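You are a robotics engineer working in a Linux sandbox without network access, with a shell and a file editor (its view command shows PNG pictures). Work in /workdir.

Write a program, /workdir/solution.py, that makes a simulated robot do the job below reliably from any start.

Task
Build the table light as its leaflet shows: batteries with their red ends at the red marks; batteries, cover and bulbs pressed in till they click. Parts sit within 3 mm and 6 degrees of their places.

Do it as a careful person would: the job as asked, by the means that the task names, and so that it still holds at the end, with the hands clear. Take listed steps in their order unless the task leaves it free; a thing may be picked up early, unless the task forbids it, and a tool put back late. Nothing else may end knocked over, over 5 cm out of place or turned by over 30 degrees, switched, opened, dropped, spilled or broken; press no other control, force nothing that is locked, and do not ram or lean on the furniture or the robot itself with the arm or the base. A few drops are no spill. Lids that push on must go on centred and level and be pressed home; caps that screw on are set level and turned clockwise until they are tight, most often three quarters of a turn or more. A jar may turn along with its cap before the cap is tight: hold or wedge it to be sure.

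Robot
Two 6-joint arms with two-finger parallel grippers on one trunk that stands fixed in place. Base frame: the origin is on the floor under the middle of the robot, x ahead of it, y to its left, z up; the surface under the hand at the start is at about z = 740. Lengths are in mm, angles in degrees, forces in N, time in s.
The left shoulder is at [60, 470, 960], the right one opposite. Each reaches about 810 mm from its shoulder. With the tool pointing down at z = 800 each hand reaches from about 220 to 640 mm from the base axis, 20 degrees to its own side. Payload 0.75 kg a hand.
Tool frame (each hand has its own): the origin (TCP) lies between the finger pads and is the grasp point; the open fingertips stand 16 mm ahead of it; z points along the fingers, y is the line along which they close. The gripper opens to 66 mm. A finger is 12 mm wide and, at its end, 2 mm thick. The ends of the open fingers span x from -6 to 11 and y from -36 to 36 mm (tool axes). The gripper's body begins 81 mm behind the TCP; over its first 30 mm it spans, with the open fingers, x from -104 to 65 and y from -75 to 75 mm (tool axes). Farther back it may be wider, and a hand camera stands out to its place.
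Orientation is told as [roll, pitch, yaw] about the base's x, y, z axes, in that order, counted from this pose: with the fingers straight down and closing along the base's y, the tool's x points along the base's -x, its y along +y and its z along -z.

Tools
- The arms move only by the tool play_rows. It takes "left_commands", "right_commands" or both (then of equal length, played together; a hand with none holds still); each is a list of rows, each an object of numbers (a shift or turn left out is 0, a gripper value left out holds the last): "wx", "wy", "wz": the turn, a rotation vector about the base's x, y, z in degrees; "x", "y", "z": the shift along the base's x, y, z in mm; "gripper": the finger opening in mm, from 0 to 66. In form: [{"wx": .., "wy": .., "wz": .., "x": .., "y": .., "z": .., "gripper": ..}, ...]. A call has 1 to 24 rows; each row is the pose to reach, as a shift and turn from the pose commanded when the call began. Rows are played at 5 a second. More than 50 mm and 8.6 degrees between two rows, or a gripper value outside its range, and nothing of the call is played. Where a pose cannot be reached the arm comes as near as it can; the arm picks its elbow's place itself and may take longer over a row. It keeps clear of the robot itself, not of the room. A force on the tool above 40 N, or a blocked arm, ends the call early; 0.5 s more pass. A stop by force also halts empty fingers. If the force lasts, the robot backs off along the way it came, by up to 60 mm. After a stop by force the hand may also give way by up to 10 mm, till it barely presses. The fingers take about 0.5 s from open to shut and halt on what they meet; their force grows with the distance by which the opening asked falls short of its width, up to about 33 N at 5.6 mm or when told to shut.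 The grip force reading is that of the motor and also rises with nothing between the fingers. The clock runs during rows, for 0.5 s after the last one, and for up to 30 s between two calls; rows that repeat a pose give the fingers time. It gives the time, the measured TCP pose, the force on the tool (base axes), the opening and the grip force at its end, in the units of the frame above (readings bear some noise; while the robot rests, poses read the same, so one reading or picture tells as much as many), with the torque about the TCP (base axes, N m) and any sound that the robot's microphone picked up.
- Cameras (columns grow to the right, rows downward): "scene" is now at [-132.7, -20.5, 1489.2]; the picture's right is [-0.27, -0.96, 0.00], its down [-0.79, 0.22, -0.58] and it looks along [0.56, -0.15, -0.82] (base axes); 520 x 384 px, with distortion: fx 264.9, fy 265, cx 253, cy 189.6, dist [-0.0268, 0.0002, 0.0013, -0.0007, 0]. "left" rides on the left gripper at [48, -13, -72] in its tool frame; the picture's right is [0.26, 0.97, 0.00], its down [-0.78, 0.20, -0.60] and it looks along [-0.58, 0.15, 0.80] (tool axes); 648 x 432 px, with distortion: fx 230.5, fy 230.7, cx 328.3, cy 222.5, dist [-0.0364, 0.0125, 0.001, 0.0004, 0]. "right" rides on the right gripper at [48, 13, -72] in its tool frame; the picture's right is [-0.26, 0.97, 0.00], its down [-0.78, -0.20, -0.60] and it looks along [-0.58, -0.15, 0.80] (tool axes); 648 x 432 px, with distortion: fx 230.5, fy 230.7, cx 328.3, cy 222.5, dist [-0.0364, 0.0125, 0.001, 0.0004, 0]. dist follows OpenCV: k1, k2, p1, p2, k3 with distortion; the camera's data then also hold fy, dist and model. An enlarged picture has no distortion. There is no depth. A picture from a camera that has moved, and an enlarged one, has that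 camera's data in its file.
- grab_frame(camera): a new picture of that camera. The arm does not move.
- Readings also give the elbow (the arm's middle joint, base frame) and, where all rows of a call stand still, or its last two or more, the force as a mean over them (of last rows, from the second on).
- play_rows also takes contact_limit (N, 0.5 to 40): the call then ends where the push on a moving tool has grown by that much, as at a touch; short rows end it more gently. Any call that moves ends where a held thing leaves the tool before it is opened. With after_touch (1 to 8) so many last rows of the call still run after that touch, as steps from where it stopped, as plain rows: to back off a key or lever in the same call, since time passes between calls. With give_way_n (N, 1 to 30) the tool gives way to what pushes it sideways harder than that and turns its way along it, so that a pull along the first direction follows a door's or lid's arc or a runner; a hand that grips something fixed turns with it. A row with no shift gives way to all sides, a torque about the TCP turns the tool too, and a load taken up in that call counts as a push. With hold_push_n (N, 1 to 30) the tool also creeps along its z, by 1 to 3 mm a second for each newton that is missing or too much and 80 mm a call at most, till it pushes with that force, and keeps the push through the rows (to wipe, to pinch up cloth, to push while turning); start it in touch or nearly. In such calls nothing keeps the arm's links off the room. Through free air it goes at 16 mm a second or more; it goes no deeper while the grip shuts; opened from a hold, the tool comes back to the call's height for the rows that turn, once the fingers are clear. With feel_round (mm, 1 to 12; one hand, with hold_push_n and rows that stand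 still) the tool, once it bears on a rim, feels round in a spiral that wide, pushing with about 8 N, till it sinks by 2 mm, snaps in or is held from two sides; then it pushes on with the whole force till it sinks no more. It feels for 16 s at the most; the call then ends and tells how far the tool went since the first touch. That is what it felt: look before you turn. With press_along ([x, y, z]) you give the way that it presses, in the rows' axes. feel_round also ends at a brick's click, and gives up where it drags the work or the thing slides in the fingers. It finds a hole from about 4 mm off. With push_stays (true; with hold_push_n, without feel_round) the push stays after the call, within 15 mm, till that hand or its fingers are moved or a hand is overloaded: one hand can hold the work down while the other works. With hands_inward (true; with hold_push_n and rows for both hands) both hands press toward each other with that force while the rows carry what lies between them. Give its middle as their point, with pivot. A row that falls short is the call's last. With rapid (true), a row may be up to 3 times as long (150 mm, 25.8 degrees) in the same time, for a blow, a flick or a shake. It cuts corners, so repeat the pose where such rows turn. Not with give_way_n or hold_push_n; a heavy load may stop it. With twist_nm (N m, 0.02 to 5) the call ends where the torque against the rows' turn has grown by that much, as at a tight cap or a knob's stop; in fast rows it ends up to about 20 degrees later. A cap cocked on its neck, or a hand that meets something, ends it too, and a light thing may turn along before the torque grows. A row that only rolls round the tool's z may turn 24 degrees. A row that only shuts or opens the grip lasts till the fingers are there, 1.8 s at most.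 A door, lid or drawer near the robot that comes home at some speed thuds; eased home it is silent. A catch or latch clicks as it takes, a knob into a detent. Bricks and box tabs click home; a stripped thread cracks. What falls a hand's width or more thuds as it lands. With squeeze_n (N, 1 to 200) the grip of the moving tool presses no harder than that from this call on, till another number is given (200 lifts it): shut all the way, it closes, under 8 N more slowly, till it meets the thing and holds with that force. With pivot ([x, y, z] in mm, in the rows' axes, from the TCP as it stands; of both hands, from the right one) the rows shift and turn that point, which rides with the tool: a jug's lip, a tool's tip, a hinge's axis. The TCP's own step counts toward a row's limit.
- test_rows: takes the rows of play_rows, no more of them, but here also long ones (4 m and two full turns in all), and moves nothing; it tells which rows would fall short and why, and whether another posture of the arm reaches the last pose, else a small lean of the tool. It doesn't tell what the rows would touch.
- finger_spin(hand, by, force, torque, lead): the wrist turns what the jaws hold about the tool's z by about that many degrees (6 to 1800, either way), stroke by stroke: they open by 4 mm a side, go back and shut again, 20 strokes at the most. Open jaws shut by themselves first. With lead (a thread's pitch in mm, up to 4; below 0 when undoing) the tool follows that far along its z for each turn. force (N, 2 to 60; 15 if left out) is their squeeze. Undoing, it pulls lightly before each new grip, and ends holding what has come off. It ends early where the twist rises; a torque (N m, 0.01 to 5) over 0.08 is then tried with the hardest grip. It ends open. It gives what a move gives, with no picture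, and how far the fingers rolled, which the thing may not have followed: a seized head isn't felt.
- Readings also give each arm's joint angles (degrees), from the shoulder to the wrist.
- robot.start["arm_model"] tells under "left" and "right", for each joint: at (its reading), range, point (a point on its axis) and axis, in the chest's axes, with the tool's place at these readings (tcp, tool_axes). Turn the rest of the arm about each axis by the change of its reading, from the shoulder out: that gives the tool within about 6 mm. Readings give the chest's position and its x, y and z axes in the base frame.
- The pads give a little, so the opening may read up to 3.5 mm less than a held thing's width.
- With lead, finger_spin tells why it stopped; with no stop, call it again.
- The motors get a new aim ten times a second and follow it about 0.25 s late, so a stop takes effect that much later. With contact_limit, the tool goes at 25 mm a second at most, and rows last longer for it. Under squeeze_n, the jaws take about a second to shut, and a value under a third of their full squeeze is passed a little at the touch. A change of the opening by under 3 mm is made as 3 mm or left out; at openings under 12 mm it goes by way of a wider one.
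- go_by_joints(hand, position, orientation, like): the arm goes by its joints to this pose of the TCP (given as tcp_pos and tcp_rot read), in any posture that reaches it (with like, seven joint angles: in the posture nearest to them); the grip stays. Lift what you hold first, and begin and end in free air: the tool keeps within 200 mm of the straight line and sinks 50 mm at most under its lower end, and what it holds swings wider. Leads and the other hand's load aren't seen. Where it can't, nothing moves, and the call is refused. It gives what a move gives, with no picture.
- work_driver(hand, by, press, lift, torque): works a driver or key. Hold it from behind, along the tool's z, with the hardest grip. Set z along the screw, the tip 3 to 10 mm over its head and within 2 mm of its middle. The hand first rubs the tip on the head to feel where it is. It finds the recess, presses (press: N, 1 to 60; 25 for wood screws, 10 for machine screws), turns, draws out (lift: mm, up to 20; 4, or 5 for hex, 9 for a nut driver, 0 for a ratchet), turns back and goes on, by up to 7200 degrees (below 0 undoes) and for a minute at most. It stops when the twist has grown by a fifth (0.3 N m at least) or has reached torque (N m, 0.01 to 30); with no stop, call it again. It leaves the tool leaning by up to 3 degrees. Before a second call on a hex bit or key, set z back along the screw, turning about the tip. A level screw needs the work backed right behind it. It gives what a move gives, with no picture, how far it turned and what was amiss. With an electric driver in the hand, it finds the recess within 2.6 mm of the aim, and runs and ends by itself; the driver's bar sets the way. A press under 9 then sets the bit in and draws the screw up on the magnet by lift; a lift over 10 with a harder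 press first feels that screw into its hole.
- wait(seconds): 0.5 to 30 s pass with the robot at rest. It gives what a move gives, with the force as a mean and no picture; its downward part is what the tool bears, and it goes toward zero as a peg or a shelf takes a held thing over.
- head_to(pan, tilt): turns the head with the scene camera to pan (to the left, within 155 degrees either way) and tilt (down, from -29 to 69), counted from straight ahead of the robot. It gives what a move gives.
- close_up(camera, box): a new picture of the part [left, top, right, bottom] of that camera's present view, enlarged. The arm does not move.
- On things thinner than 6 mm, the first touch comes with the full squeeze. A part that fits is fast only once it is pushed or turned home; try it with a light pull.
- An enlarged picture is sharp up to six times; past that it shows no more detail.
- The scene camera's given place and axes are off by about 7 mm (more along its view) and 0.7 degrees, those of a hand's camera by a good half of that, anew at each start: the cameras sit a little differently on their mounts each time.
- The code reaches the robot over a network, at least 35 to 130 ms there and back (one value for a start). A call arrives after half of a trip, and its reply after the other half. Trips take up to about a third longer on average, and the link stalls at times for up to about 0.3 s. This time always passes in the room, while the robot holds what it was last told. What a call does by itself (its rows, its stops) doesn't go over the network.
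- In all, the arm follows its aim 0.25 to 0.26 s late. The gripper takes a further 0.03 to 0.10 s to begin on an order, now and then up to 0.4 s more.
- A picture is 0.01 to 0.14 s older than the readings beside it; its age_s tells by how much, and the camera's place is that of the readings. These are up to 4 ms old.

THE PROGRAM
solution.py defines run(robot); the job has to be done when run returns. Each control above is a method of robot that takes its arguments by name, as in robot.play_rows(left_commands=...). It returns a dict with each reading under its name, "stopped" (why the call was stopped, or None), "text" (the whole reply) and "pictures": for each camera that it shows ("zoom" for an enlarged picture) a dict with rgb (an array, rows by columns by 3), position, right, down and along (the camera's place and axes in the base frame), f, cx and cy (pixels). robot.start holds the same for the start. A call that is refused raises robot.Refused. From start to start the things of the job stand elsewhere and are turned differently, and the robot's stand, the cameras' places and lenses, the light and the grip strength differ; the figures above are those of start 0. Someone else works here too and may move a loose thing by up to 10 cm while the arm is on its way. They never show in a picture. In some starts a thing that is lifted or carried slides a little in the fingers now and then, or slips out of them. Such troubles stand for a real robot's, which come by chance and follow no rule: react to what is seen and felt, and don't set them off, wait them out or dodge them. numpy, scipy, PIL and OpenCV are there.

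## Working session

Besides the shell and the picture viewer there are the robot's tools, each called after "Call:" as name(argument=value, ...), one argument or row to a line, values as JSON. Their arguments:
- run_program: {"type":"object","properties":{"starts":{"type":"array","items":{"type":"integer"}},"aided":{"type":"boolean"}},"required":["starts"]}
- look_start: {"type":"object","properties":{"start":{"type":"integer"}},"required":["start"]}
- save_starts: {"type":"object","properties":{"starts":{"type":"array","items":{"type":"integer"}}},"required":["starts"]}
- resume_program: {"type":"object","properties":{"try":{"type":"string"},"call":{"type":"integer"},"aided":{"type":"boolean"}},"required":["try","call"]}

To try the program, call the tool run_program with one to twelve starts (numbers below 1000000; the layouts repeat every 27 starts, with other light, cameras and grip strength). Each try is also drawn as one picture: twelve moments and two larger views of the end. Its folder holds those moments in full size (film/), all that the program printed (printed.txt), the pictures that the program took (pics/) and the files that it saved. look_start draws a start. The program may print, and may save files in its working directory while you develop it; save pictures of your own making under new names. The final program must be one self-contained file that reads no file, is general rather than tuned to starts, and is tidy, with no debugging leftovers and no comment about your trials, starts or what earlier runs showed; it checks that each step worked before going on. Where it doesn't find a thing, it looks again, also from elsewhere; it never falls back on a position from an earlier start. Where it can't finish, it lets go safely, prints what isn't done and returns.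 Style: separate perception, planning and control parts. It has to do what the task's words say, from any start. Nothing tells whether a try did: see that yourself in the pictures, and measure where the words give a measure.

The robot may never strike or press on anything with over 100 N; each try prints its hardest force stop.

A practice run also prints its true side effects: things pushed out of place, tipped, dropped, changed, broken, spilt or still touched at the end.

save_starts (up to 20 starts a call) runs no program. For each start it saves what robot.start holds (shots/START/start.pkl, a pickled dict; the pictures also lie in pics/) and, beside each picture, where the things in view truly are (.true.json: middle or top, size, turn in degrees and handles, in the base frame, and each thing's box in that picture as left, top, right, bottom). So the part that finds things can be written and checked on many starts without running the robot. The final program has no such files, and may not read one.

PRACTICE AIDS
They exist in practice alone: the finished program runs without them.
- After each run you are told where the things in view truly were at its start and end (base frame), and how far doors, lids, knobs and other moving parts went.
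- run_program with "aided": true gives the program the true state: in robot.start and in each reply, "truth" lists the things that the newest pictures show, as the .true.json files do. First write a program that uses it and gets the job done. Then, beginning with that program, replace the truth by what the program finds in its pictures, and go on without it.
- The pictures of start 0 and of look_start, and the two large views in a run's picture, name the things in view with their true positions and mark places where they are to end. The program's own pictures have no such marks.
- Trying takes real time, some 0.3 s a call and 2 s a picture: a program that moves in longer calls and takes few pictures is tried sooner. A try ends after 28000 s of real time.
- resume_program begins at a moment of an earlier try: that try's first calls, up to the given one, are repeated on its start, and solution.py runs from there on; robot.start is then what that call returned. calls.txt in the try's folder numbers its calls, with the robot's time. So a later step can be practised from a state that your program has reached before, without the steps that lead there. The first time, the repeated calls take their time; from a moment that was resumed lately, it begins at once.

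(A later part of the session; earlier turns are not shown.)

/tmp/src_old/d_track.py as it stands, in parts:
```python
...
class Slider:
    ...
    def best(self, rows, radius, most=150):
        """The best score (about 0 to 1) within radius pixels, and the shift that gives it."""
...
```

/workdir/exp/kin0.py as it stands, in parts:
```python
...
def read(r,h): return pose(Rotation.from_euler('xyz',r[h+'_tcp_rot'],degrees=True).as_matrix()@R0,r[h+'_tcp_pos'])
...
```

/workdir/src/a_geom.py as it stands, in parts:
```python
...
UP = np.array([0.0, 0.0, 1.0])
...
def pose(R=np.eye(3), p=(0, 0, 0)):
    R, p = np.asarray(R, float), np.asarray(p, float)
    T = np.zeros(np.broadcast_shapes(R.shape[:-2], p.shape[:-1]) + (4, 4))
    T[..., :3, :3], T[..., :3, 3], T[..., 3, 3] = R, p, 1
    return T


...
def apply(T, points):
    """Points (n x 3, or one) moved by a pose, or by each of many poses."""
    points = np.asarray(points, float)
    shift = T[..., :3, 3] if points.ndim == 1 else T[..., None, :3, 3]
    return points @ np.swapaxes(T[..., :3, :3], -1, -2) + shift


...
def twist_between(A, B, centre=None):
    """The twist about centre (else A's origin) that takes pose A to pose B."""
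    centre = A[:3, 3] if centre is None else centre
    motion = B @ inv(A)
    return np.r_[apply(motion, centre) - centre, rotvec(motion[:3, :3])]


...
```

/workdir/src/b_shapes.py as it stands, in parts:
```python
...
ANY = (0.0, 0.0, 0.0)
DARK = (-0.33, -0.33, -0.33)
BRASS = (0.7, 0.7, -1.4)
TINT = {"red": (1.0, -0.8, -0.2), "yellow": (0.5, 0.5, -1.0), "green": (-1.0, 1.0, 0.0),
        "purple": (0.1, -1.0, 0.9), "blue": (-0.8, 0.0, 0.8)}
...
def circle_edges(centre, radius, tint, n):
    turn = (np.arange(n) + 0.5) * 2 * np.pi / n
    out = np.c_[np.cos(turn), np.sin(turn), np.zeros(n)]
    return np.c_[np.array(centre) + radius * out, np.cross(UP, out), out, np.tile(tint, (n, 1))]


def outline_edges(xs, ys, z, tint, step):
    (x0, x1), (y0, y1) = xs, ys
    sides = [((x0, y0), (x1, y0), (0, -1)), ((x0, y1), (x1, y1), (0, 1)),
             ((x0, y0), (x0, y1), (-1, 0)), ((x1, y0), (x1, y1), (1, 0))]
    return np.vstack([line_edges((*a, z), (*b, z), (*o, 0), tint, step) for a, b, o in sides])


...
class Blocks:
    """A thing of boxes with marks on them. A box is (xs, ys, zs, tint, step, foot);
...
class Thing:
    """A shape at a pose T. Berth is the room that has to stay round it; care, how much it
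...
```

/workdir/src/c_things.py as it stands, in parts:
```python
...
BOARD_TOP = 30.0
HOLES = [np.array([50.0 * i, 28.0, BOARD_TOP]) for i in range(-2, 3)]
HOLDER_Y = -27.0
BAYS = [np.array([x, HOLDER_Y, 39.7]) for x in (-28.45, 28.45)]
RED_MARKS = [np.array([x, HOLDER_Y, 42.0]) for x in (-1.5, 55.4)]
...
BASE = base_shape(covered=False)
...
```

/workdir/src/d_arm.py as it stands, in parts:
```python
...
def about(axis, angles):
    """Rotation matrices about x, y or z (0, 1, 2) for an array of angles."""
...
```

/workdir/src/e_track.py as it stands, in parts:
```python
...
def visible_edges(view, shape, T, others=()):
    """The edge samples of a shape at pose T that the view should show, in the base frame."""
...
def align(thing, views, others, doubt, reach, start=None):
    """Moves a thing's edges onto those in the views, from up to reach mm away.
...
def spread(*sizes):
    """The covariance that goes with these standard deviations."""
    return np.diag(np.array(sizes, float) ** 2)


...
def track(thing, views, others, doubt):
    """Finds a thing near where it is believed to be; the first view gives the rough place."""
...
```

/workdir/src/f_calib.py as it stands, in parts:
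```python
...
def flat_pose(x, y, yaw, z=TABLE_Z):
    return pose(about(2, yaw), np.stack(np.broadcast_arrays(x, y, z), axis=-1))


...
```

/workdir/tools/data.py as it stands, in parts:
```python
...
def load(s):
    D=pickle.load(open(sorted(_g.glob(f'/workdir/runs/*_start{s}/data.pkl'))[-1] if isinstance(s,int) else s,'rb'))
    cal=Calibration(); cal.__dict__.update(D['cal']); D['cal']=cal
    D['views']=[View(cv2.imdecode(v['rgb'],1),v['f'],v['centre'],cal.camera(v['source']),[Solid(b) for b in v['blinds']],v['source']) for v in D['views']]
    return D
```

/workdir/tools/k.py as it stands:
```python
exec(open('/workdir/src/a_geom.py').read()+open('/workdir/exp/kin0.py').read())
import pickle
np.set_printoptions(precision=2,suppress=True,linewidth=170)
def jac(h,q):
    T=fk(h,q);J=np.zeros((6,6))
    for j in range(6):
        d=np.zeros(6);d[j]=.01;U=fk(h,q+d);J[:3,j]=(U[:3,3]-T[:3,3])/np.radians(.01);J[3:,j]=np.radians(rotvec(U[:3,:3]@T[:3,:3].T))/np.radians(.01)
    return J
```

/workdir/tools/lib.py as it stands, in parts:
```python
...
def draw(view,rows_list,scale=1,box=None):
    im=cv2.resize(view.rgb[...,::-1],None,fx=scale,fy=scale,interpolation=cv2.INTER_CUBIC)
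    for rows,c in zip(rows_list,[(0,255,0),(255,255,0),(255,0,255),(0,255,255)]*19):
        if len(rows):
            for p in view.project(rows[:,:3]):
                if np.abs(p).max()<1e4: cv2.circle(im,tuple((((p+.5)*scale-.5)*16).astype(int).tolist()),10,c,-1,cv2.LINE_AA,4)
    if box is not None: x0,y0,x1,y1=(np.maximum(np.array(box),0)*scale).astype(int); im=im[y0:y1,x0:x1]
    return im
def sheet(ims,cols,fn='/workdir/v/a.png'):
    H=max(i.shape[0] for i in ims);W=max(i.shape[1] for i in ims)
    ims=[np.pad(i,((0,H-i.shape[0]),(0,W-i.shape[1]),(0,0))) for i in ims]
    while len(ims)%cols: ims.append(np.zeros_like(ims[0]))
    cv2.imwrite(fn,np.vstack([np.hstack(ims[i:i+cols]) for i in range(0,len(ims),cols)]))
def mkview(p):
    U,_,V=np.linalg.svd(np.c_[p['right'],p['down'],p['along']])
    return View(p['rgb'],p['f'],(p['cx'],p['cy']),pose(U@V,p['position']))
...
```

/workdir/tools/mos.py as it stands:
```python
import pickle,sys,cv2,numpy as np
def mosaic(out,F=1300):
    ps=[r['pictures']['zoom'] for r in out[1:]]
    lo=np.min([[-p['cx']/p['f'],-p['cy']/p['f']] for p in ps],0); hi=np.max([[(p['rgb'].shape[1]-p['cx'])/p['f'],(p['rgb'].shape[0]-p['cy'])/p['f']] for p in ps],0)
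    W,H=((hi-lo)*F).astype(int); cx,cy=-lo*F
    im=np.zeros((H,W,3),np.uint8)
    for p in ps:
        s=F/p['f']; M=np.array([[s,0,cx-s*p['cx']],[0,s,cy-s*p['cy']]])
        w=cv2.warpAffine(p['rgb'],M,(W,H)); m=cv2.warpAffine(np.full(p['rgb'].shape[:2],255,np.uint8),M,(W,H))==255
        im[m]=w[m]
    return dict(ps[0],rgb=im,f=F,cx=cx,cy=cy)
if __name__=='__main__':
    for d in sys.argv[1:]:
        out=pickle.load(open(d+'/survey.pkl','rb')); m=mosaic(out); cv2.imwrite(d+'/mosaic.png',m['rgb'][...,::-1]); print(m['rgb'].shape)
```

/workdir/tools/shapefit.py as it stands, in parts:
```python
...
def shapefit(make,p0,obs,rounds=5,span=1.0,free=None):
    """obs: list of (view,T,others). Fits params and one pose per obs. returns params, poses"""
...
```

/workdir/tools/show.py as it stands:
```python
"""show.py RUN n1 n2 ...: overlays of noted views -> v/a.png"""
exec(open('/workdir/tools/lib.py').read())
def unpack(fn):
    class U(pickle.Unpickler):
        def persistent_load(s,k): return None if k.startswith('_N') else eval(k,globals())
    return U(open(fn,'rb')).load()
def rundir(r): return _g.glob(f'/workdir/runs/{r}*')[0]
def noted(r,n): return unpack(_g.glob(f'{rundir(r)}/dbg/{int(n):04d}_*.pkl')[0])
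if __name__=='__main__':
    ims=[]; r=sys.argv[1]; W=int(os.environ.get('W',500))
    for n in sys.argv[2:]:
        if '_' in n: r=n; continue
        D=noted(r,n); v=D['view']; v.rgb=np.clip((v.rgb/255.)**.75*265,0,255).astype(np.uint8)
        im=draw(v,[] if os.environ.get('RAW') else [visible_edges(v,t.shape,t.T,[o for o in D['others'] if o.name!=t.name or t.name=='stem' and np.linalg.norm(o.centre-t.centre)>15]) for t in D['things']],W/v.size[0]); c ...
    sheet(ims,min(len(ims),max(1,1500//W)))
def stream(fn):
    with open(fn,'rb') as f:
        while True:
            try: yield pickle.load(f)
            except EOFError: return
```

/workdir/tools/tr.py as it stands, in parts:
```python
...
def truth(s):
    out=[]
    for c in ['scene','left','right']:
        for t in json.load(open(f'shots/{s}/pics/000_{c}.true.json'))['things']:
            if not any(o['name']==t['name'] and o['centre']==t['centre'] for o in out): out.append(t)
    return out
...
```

View /workdir/v/a.png

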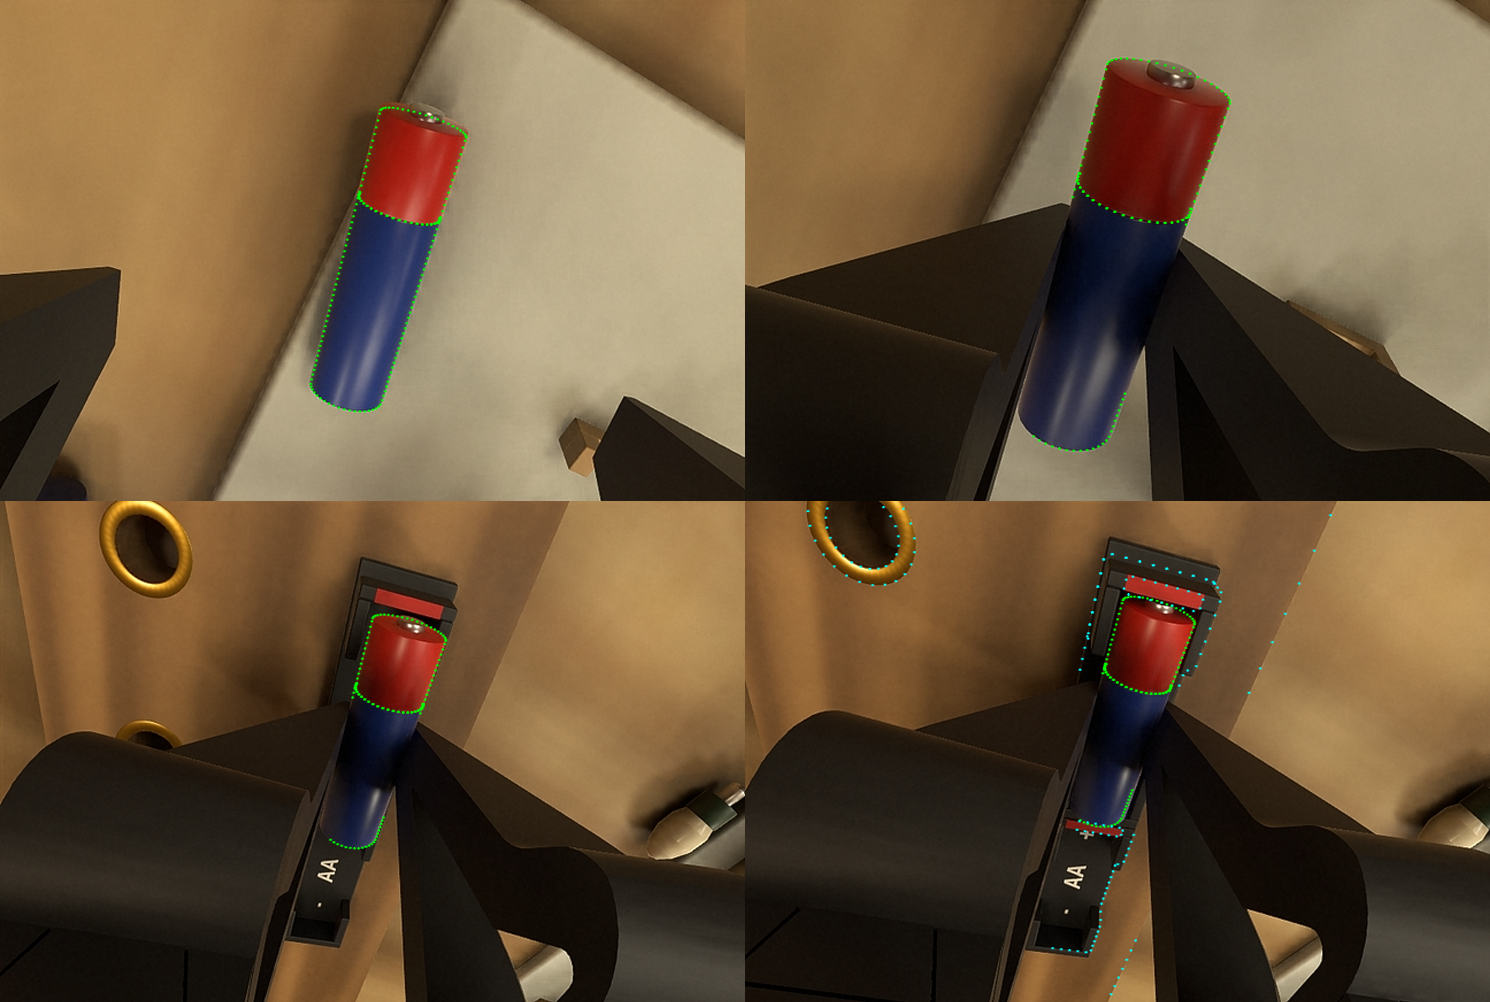

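```bash
cd /workdir; python3 - <<'E'
exec(open('/workdir/tools/shapefit.py').read())
L=pickle.load(open('runs/008_start3/log.pkl','rb'))
print([(i,e.get('name')) for i,e in enumerate(L) if e.get('kind')=='pic'] if isinstance(L[0],dict) else L[0][:2])
E
cat tools/geofit.py | head -20; cat tools/dev.py
```

```text
[(3, 'stem'), (7, 'bulb'), (11, 'batt'), (15, 'bat2'), (19, 'top'), (23, 'side'), (27, 'hold'), (31, 'hold2'), (35, 'hold3'), (42, 'hole'), (46, 'hole2'), (50, 'hold4'), (54, 'shade'), (58, 'cover')]
def geofit(make,P,obs,spans=(4,3,2,2),fixed=(),prior=None,sig=1.0):
    """obs: list of [view,T,others]; refines P (dict) and each T."""
    keys=[k for k in P if k not in fixed]
    for span in spans:
        S=make(P); Ss=[make({**P,k:P[k]+2e-3}) for k in keys]
        H=np.eye(len(keys))/sig**2; g=np.zeros(len(keys)); res=[]
        for o in obs:
            v,T,others=o; pr=prior(o) if prior else np.diag(1/np.array([9,9,9,5,5,5.])**2)
            f=align(lambda G:[(v,visible_edges(v,S,G@T,others))],T[:3,3],pr,spans=(span,span)); o[1]=T=f.motion@T
            rows=visible_edges(v,S,T,others)
            if len(rows)<20: continue
            J,off,m=edge_terms(v,rows,span,T[:3,3]); px,n=edge_pixels(v,rows); D=[]
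            from scipy.spatial import cKDTree
            for s in Ss:
                r2=visible_edges(v,s,T,others); d,i=cKDTree(r2[:,:9]).query(rows[:,:9])
                D.append(np.where(d<.02,((v.project(r2[i,:3])-px)*n).sum(1)/2e-3,0))
            D=np.array(D).T; w=m/(1+(off/(.4*span))**2)**2
            A=J.T@(w[:,None]*J)+pr; B=J.T@(w[:,None]*D); K=np.linalg.solve(A,B)
            H+=D.T@(w[:,None]*D)-B.T@K; g+=D.T@(w*off)-K.T@(J.T@(w*off)); res.append(f.share)
        d=np.linalg.solve(H,g)
exec(open('/workdir/tools/k.py').read())
for _f in ('b_shapes','c_things','d_track'): exec(open(f'/workdir/src/{_f}.py').read())
import sys; sys.path.insert(0,'/workdir/tools')
from mos import mosaic
def mkview(p):
    U,_,V=np.linalg.svd(np.c_[p['right'],p['down'],p['along']])
    return View(p['rgb'],p['f'],(p['cx'],p['cy']),pose(U@V,p['position']))
def draw(view,rows_list,scale=1,box=None):
    im=cv2.resize(view.rgb[...,::-1],None,fx=scale,fy=scale,interpolation=cv2.INTER_CUBIC)
    for rows,c in zip(rows_list,[(0,255,0),(255,255,0),(255,0,255),(0,255,255)]*9):
        if len(rows):
            for p in view.project(rows[:,:3]): 
                if np.abs(p).max()<1e4: cv2.circle(im,tuple((((p+.5)*scale-.5)*16).astype(int).tolist()),10,c,-1,cv2.LINE_AA,4)
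    if box is not None: x0,y0,x1,y1=(np.maximum(np.array(box),0)*scale).astype(int); im=im[y0:y1,x0:x1]
    return im
def sheet(ims,cols,fn='v/a.png'):
    H=max(i.shape[0] for i in ims);W=max(i.shape[1] for i in ims)
    ims=[np.pad(i,((0,H-i.shape[0]),(0,W-i.shape[1]),(0,0))) for i in ims]
    while len(ims)%cols: ims.append(np.zeros_like(ims[0]))
    cv2.imwrite(fn,np.vstack([np.hstack(ims[i:i+cols]) for i in range(0,len(ims),cols)]))
```

```bash
cd /workdir; python3 - <<'E'
exec(open('/workdir/tools/shapefit.py').read())
L=pickle.load(open('runs/008_start3/log.pkl','rb'))
print(L[27].keys())
import tr
ims=[];obs=[]
t=[x for x in tr.truth(3) if 'base' in x['name']] if 0 else None
for i in (19,23,27,31,35,50):
    e=L[i]; p=e.get('pic') or e.get('p') or e
    ims.append(np.clip((p['rgb'][...,::-1]/255.)**.6*265,0,255).astype(np.uint8))
sheet(ims,2)
E
cat tools/tr.py; cat src/i_find.py | sed -n 1,75p
```

```text
dict_keys(['kind', 'name', 'h', 'q', 'r', 'full', 'zoom', 'tgt'])
import json,sys
def truth(s):
    out=[]
    for c in ['scene','left','right']:
        for t in json.load(open(f'shots/{s}/pics/000_{c}.true.json'))['things']:
            if not any(o['name']==t['name'] and o['centre']==t['centre'] for o in out): out.append(t)
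    return out
if __name__=='__main__':
  for s in range(30):
    T=truth(s)
    print(s,len(T),end=': ')
    for t in sorted(T,key=lambda t:t['name'].split()[-1]):
        n=t['name'].split()
        print(n[0][:2]+n[-1][:2],'%d,%d,%d'%tuple(t['centre']),('y%d'%t['yaw'] if 'base' in t['name'] else ''),('T%d'%t['tilt'] if t['tilt'] and t['tilt']!=86 else ''),end='|',sep=' ')
    print()


# ======================================================================================
# Perception, part 5: finding the things
# ======================================================================================

ROW_SLOPE = 0.2  # how the row of lights sinks toward the right in the leaflet's drawing
SURE, LIKELY = 0.65, 0.28
ON_TABLE = spread(15, 15, 10, 1.0, 1.0, 4)


class Blob:
    """A patch of a picture, laid out on the level plane at height z."""

    def __init__(self, view, outline, z):
        flat = view.at_height(outline, z)[:, :2].astype(np.float32)
        (x, y), sides, turn = cv2.minAreaRect(flat)
        self.centre, self.area = np.array([x, y, z]), cv2.contourArea(flat)
        self.length, self.width = max(sides), min(sides)
        self.yaw = turn if sides[0] >= sides[1] else turn + 90
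        self.outline, self.pixel = outline, outline.mean(axis=0)


def blobs(view, mask, z):
    outlines, family = cv2.findContours(mask.astype(np.uint8), cv2.RETR_CCOMP, cv2.CHAIN_APPROX_NONE)
    found = [Blob(view, outline[:, 0].astype(float), z) for i, outline in enumerate(outlines)
             if len(outline) > 10 and family[0, i, 3] < 0]
    return [blob for blob in found if on_bench(blob.centre)]


def on_bench(point):
    return 150 < point[0] < 800 and abs(point[1]) < 720


def tidy_mask(mask, close, erase):
    """The mask with gaps of so many pixels closed, and then specks of so many erased."""
    mask = mask.astype(np.uint8)
    for operation, size in ((cv2.MORPH_CLOSE, close), (cv2.MORPH_OPEN, erase)):
        size = 2 * int(size / 2) + 1
        mask = cv2.morphologyEx(mask, operation, cv2.getStructuringElement(cv2.MORPH_ELLIPSE, (size, size)))
    return mask


def best_fit(view, name, shape, poses, radius, keep=3, lean=np.eye(4)):
    """The thing on the table that fits the view best, from a number of rough poses, with its fit."""
    thing = Thing(name, shape, np.eye(4))
    slid = sorted((slide_pose(view, thing, T @ lean, (), radius, 4.0) for T in poses), key=lambda s: -s[0])
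    fits = []
    for _, T in slid[:keep]:
        thing.T = flat_pose(*view.at_height(view.project(T[:3, 3]), TABLE_Z)[:2], flat_place(T)[2]) @ lean
        fits.append(track(thing, [view], (), ON_TABLE))
    fit = max(fits, key=lambda fit: fit.share * min(fit.count, 100), default=None)
    if fit is None or fit.share < 0.55:
        return None, None
    thing.T = flat_pose(*flat_place(fit.T)) @ lean
    return thing, fit


def find_base(view, shape):
    """The base, from the black battery holder on it."""
    grey = view.blurred().max(axis=2)
    bench = [(x, y, TABLE_Z) for x in range(320, 600, 20) for y in range(-300, 300, 20)]
    level = np.median(sample(grey, view.project(bench)[None]))
    holders = [blob for share in (0.3, 0.42)
               for blob in blobs(view, tidy_mask(grey < share * level, 7, 5), TABLE_Z + 37)
               if 85 < blob.length < 150 and blob.width < 50]
    poses = [flat_pose(*blob.centre[:2], blob.yaw + turn) @ pose(p=(0, -HOLDER_Y, 0))
             for blob in holders for turn in (0, 180)]
    return best_fit(view, "base", shape, poses, 16)


def find_mat(view, name, shape, ys):
    poses = [flat_pose(x, y, 0) for x in range(370, 620, 60) for y in ys]
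    return best_fit(view, name, shape, poses, 45, keep=4)
Traceback (most recent call last):
  File "<stdin>", line 9, in <module>
KeyError: 'rgb'
```

View /workdir/v/a.png

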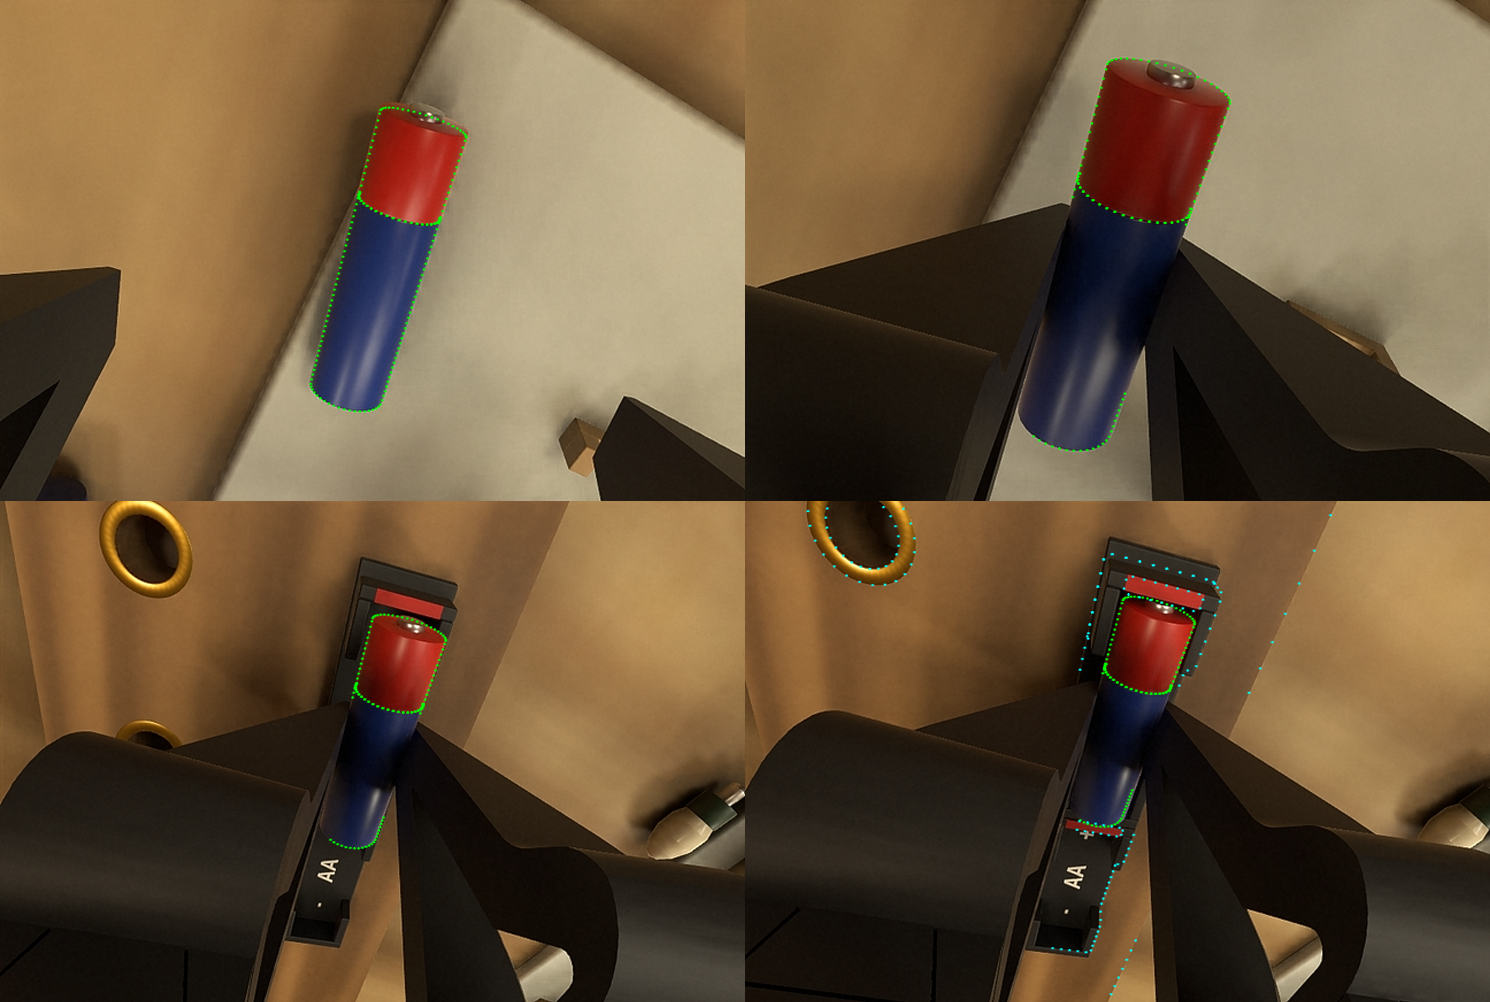

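```bash
cd /workdir; cat > /tmp/h.py <<'E'
exec(open('/workdir/tools/shapefit.py').read())
L=pickle.load(open('runs/008_start3/log.pkl','rb'))
import tr
t=[x for x in tr.truth(3) if 'base' in x['name']][0]
T0=flat_pose(t['centre'][0],t['centre'][1],t['yaw']); obs=[]
for i in (19,23,27,31,35,42,46,50):
    v=mkview(L[i]['zoom']); b=Thing('base',BASE,T0); best=None
    for yaw in (0,-4,4):
        b.T=T0@pose(about(2,yaw)); f=track(b,[v],(),spread(25,25,12,4,4,4)); b.T=f.T; f=track(b,[v],(),spread(4,4,6,3,3,2))
        if best is None or f.share>best.share: best=f
    print(i,best.share,best.count); obs.append((v,best.T,()))
E
cat /tmp/h.py - > /tmp/h2.py <<'E'
for v,_,_ in obs: v.rgb=np.clip((v.rgb/255.)**.6*265,0,255).astype(np.uint8)
sheet([draw(v,[visible_edges(v,BASE,T)],1.15) for v,T,_ in [obs[k] for k in (1,2,3,4,7,5)]],2)
E
python3 /tmp/h2.py
```

```text
19 0.0 0
23 0.7830188679245284 212
27 0.8636363636363636 242
31 0.8031319910514542 447
35 0.9344978165938864 458
42 0.9506172839506173 81
46 0.9043478260869565 115
50 0.8712574850299402 334
```

View /workdir/v/a.png

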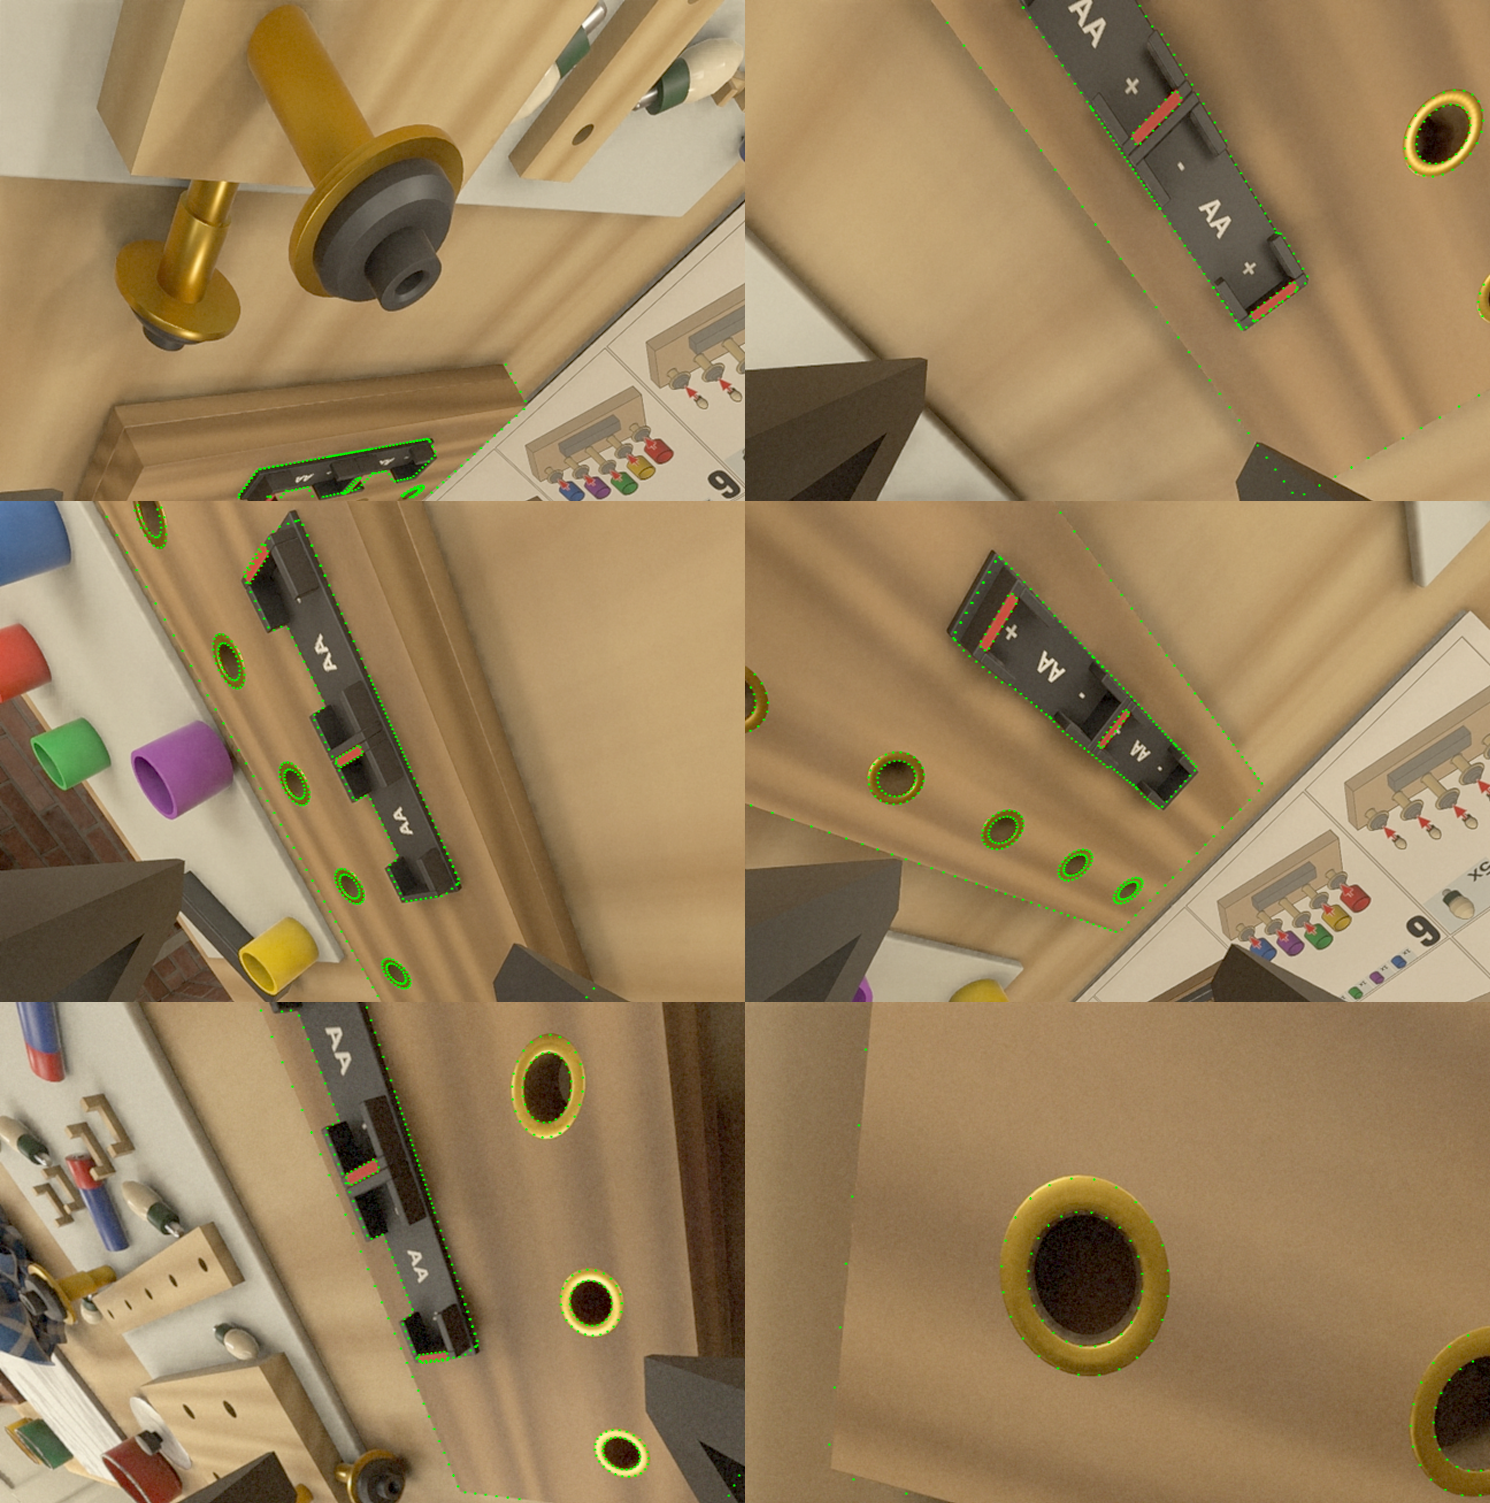

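```bash
cd /workdir; cat /tmp/h.py - > /tmp/h2.py <<'E'
obs=[o for k,o in enumerate(obs) if k in (2,3,4,7)]
for n in (39,42,54):
    d=noted('014',n); obs.append((d['view'],d['things'][0].T,[d['things'][1]]))
def mk(px,py,pz,wx,wy,wz,cz,c1,c2,mz):
    boxes = [((-125, 125), (-55, 55), (0, BOARD_TOP), ANY, 6, False)]
    marks = [circle_edges(hole, 9.2, BRASS, 24) for hole in HOLES]
    marks += [circle_edges(hole - 0.1 * UP, 6.3, DARK, 24) for hole in HOLES]
    ac=(HOLDER_Y-wy,HOLDER_Y+wy)
    boxes += [((-px, px), (HOLDER_Y-py,HOLDER_Y+py), (BOARD_TOP, pz), DARK, 1.5, True)]
    boxes += [(xs, ac, (pz, cz), DARK, 1.5, False) for xs in ((-wx+1, -c2), (-c1, c1), (c2, wx-1))]
    boxes += [(xs, ac, (pz, wz), DARK, 1.5, False) for xs in ((-wx, -wx+3), (-3, 3), (wx-3, wx))]
    marks += [outline_edges((x - 1.5, x + 1.5), (y - 7.1, y + 7.1), mz, TINT["red"], 2) for x, y, z in RED_MARKS]
    return Blocks(boxes, marks)
p,Ts=shapefit(mk,[60,11,32.6,57,10.5,41.8,39.5,15.2,42,42],obs,6,.7); print(p)
for (v,T,o),T2 in zip(obs,Ts): print(twist_between(T,T2,apply(T,BAYS[1])), align(Thing('base',mk(*p),T2),[v],o,spread(2,2,2,1,1,1),1).share)
for v,_,_ in obs: v.rgb=np.clip((v.rgb/255.)**.6*265,0,255).astype(np.uint8)
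sheet([draw(obs[k][0],[visible_edges(obs[k][0],mk(*p),Ts[k],obs[k][2])],1.15) for k in (1,2,3,5)],2)
E
python3 /tmp/h2.py
```

```text
19 0.0 0
23 0.7830188679245284 212
27 0.8636363636363636 242
31 0.8031319910514542 447
35 0.9344978165938864 458
42 0.9506172839506173 81
46 0.9043478260869565 115
50 0.8712574850299402 334
[60.02 10.98 32.42 56.83 10.63 41.37 38.91 15.35 41.82 41.91]
[ 0.06 -0.11  0.47  0.43 -0.17 -0.01] 0.8954703832752613
[-0.02 -0.14 -0.1  -0.04 -0.01  0.02] 0.8933333333333333
[-0.04  0.01  0.43  0.3   0.01 -0.03] 0.9551495016611296
[-0.01 -0.01  0.08  0.09  0.    0.01] 0.9440203562340967
[-0.05  0.09  0.22 -0.45 -0.31 -0.07] 0.8674033149171271
[-0.57  0.13 -0.49 -0.84  0.09  0.24] 0.8387096774193549
[-0.15  0.03  0.13 -0.26 -0.38 -0.06] 0.8852459016393442
```

```bash
cd /workdir; sed -n 75,300p src/i_find.py
```

```text
def find_leaflet(view):
    poses = [flat_pose(x, y, yaw) for x in range(600, 830, 70) for y in range(-300, 260, 60) for yaw in (-5, 5)]
    return best_fit(view, "leaflet", LEAFLET, poses, 50, keep=4, lean=LEAFLET_LEAN)


def read_leaflet(view, leaflet):
    """The shades' colours and the stems' lengths along the base's x, from the leaflet's picture of
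    the finished light; None if that does not show."""
    across, up = np.meshgrid(np.arange(0, -105, -0.5), np.arange(10, 135, 0.5))
    points = apply(leaflet.T, np.stack([0 * up, across, up], axis=-1).reshape(-1, 3))
    paper = points[::97]
    painting = Painting(view, paper, np.full(paper.shape, 0.9), [leaflet])
    likely, found = PAINT_TABLE[painting.codes_at(points)].reshape(*up.shape, -1), []
    for colour in SHADES:
        count, _, sizes, middles = cv2.connectedComponentsWithStats(
            tidy_mask(likely[..., PAINT[colour]] > 0.5, 5, 9))
        if count < 2:
            return None
        found.append((*middles[1 + sizes[1:, cv2.CC_STAT_AREA].argmax()] / 2, colour))
    along, height, colours = zip(*sorted(found))
    if np.abs(np.diff(along) / np.mean(np.diff(along)) - 1).max() > 0.35:
        return None
    ranks = np.argsort(np.argsort(np.array(height) + ROW_SLOPE * np.array(along)))
    return colours, [KIT_STEMS[rank] for rank in ranks]


def find_fingers(view, said_mount):
    """The fit of a hand's open fingers, in its tool frame with the camera where it is said to be."""
    own, jaws = View(view.rgb, view.f, view.centre, said_mount), Thing("jaws", JAWS, np.eye(4))
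    J = lever(own.eye, jaws.centre) @ block_diag(said_mount[:3, :3], said_mount[:3, :3])
    doubt = J @ spread(3.5, 3.5, 6, 0.4, 0.4, 0.4) @ J.T
    starts = [slide_pose(own, jaws, pose(p=depth * said_mount[:3, 2]), (), 10, 0.8)[1]
              for depth in range(-15, 16, 5)]
    return max((align(jaws, [own], (), doubt, 3.0, start) for start in starts), key=lambda fit: fit.share)


def on_axis(origin, axis):
    """A pose at the origin whose z is the axis."""
    return pose(rot(turn_between(UP, axis)), origin)


def directions(count):
    """So many directions, spread evenly; the first is straight up."""
    z, turn = np.linspace(1, -1, count), 2.39996 * np.arange(count)
    return np.c_[np.sqrt(1 - z * z) * np.cos(turn), np.sqrt(1 - z * z) * np.sin(turn), z]


def heap(blob):
    """A stand-in for an unknown thing, as wide as its patch and narrowing upward."""
    half, height = np.array([blob.length, blob.width]) / 2, min(0.45 * blob.width, 80)
    steps = [((-k * half[0], k * half[0]), (-k * half[1], k * half[1]), (0, h * height))
             for k, h in ((0.8, 0.35), (0.6, 1.0))]
    return Thing("clutter", Blocks([], plain=steps), flat_pose(*blob.centre[:2], blob.yaw), berth=-6.0)


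class Kind:
    """A kind of turned part: a stencil for each of its sizes; the patches that give one away, as
    (paint, least and most area, distance from the part's top); the tilts at which it comes to
    rest; and the likeness that it usually has."""

    def __init__(self, name, shapes, paints, clues, rests, usual, hollow=0.0):
        self.name, self.clues, self.rests, self.usual = name, clues, np.array(rests, float), usual
        self.stencils = [Stencil(shape, paints, hollow) for shape in shapes]

    def rested(self, axes):
        """The axes, tipped to the nearest tilt at which the part rests."""
        tilt = np.radians(self.rests[np.abs(angle_between(axes, UP)[:, None] - self.rests).argmin(axis=1)])
        return np.c_[unit(axes[:, :2]) * np.sin(tilt)[:, None], np.cos(tilt)]


KINDS = {kind.name: kind for kind in [
    Kind("battery", [BATTERY], ["blue", "red"], [("red", 50, 330, 7), ("blue", 120, 800, 32)], [90], 0.85),
    Kind("bulb", [BULB], [None, "collar", "glass"], [("collar", 25, 220, 26), ("glass", 90, 420, 12)],
         [0, 86], 0.75),
    Kind("stem", STEMS.values(), ["yellow"] * 3 + ["black"] * 2,
         [("black", 150, 1200, 9), ("yellow", 300, 2400, 35)], [0, 84], 0.65),
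    *[Kind(colour + " shade", [shape], [colour], [(colour, 400, 3200, 20)], [0, 90], 0.8, hollow=17.0)
      for colour, shape in SHADES.items()]]}


def refit(part, views, others, doubt):
    """The best fit of a part's edges, begun where it is believed to be or with it at rest there."""
    axis = KINDS[part.name].rested(part.T[None, :3, 2])[0]
    at_rest = twist_pose(np.r_[0, 0, 0, turn_between(part.T[:3, 2], axis)], part.centre) @ part.T
    return max((align(part, views, others, doubt, 4.0, start) for start in (at_rest, part.T)),
               key=lambda fit: fit.share)


class Search:
    """Looks for loose parts in a set of views."""

    def __init__(self, bench, views):
        self.bench, self.chance = bench, np.random.default_rng(0)
        scenery = (bench.tray, bench.base, bench.leaflet)
        self.paintings = [Painting(view, *bench.swatches(), scenery) for view in views]
        for painting in self.paintings:
            painting.blank(bench.base, bench.base.shape.solids[1:])
            for part in bench.parts:
                painting.blank(part)

    def find(self, kind, wanted):
        """Adds up to so many parts of the kind to the bench, and gives them."""
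        found, doubtful = [], []
        for view, pixel, below_top in self._clues(kind):
            if len(found) == wanted:
                break
            part = self._best_at(kind, view, pixel, below_top)
            if part is not None and self._is_new(part):
                (found if part.credit > SURE else doubtful).append(part)
                if part.credit > SURE:
                    self._keep(part)
        for part in sorted(doubtful, key=lambda part: -part.credit):
            if len(found) < wanted and part.credit > LIKELY and self._is_new(part):
                found.append(self._keep(part))
        self.rejected = [part for part in doubtful if self._is_new(part)]  #D
        return found

    def find_cover(self):
        views, fits = [painting.view for painting in self.paintings], []
        for painting in self.paintings:
            for blob in blobs(painting.view, tidy_mask(painting.share("black", "collar") > 0.5, 7, 7), TABLE_Z + 20):
                if 95 < blob.length < 170 and 22 < blob.width < 70 and not any(fit.share > 0.75 for fit in fits):
                    cover = Thing("cover", COVER, flat_pose(*blob.centre[:2], blob.yaw, self.bench.floor(blob.centre)))
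                    fits.append(align(cover, views, self.bench.sight_blockers(), spread(8, 8, 4, 3, 3, 6), 9.0))
        fit = max(fits, key=lambda fit: fit.share * min(fit.count, 100), default=None)
        if fit is None or fit.share < 0.5:
            return []
        return [self._keep(Thing("cover", COVER, fit.T))]

    def find_clutter(self):
        """Adds a heap for each big thing on the bench that the first view shows and the kit lacks."""
        painting, bench = self.paintings[0], self.bench
        foreign = painting.share("mat", "black", "red", "green", "purple", "blue") > 0.5
        foreign = foreign.astype(np.uint8)
        for thing in (bench.tray, bench.mat):
            outline = painting.view.project(apply(thing.T, thing.shape.solids[0].corners * [1.02, 1.03, 1]))
            cv2.fillConvexPoly(foreign, cv2.convexHull(outline.astype(np.int32)), 0)
        x, y = bench.tray.centre[:2]
        zone = [(x + dx, side, TABLE_Z) for dx in (-150, 230) for side in (bench.mat.centre[1], y + 410)]
        cv2.fillConvexPoly(foreign, cv2.convexHull(
            painting.view.project(apply(bench.leaflet.T, bench.leaflet.corners)).astype(np.int32)), 0)
        foreign &= cv2.fillConvexPoly(0 * foreign, cv2.convexHull(painting.view.project(zone).astype(np.int32)), 1)
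        for blob in blobs(painting.view, tidy_mask(foreign, 9, 21), TABLE_Z + 15):
            if blob.area > 3800:
                bench.clutter.append(heap(blob))

    def _is_new(self, part):
        """Whether the part takes room that no known thing takes."""
        axis = apply(part.T, np.linspace(0.2, 0.8, 5)[:, None] * part.shape.length * UP)
        return self.bench.holds(part.centre) and all(other.distance(axis).min() > 2 for other in self.bench.parts)

    def _keep(self, part):
        for painting in self.paintings:
            painting.blank(part)
        self.bench.parts.append(part)
        return part

    def _clues(self, kind):
        for paint, least, most, below_top in kind.clues:
            for painting in self.paintings:
                view = painting.view
                for blob in blobs(view, tidy_mask(painting.share(paint) > 0.5, 5, 3), TABLE_Z + 20):
                    area = cv2.contourArea(blob.outline.astype(np.float32)) / view.scale(blob.centre) ** 2
                    u, v = blob.outline.astype(int).T
                    if least < area < most and np.mean(painting.codes[v, u] == UNSEEN) < 0.6:
                        yield view, blob.pixel, below_top

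    def _afloat(self, shape, tops, axes):
        """How far the part would be above what is under it, and above the table."""
        z, r = np.array([spot for profile, _ in shape.pieces for spot in profile], float).T
        spots = tops[:, None] + (z[:, None] - shape.length) * axes[:, None]
        lowest = spots[..., 2] - r * np.sqrt(np.maximum(1 - axes[:, 2:] ** 2, 0))
        floor = np.minimum(self.bench.floor(spots), np.where(axes[:, 2:] > 0.9, TABLE_Z + MAT_TOP, np.inf))
        return (lowest - floor).min(axis=1), lowest.min(axis=1) - TABLE_Z

    def _score(self, kind, stencil, paintings, tops, axes):
        """The likeness, lowered where the part would lean, float or lie within the table."""
        over_floor, over_table = self._afloat(stencil.shape, tops, axes)
        amiss = np.clip(over_floor - 2, 0, 20) / 40 + np.maximum(-over_table - 2, 0) / 15
        amiss += 0.07 * np.minimum(angle_between(axes, kind.rested(axes)) / 6, 1)
        return stencil.likeness(paintings, tops - stencil.shape.length * axes, axes) / (1 + amiss)

    def _best_at(self, kind, view, pixel, below_top):
        """The part of that kind that best explains a patch at the pixel, with the credit that its
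        colours and its edges give it."""
        heights = np.arange(TABLE_Z + 5, TABLE_Z + 45 + kind.stencils[-1].shape.length - below_top, 6)
        anchors = np.array([view.at_height(pixel, z) for z in heights])
        paintings = [painting for painting in self.paintings if painting.view.shows(anchors).any()]
        ways = directions(110)[:55 + 55 * ("shade" not in kind.name)]
        axes = np.repeat(ways, len(anchors), axis=0)
        tops = np.tile(anchors, (len(ways), 1)) + below_top * axes
        score = kind.stencils[0].likeness(paintings, tops - kind.stencils[0].shape.length * axes, axes)
        best = (score - 0.0005 * tops[:, 2]).argmax()
        if score[best] < 0.25:
            return None
        climbs = [self._climb(kind, stencil, paintings, tops[best], axes[best]) for stencil in kind.stencils]
        parts, least = [], max(0.3, 0.9 * max(score for score, _ in climbs))
        for score, part in climbs:
            views = [painting.view for painting in paintings if painting.view.shows(part.centre).any()]
            if score > least and views:
                fit = refit(part, views, self.bench.sight_blockers(), spread(3, 3, 3, 7, 7, 7))
                part.T, part.credit = fit.T, min(score / kind.usual, 1) ** 1.5 * fit.share
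                part.dbg=(round(score/kind.usual,2),round(fit.share,2))  #D
                parts.append(part)
        return max(parts, key=lambda part: part.credit, default=None)

    def _climb(self, kind, stencil, paintings, top, axis):
        """Betters a pose by trying others round it; half of them are put at rest."""
        length = stencil.shape.length
        for size in (5.0, 4.0, 3.0, 2.0, 1.3, 0.8):
            steps = size * np.vstack([np.zeros(6), self.chance.normal(size=(119, 6)) * 0.7])
            axes = unit(length * axis + steps[:, :3] - 1.5 * steps[:, 3:])
            tops = top + steps[:, :3]
            rested = kind.rested(axes[60:])
            tops[60:] += min(length, 40) / 2 * (rested - axes[60:])
            axes[60:] = rested
            tops[90:, 2] -= self._afloat(stencil.shape, tops[90:], axes[90:])[0]
            score = self._score(kind, stencil, paintings, tops, axes)
            top, axis = tops[score.argmax()], axes[score.argmax()]
        return score.max(), Thing(kind.name, stencil.shape, on_axis(top - length * axis, axis))
```

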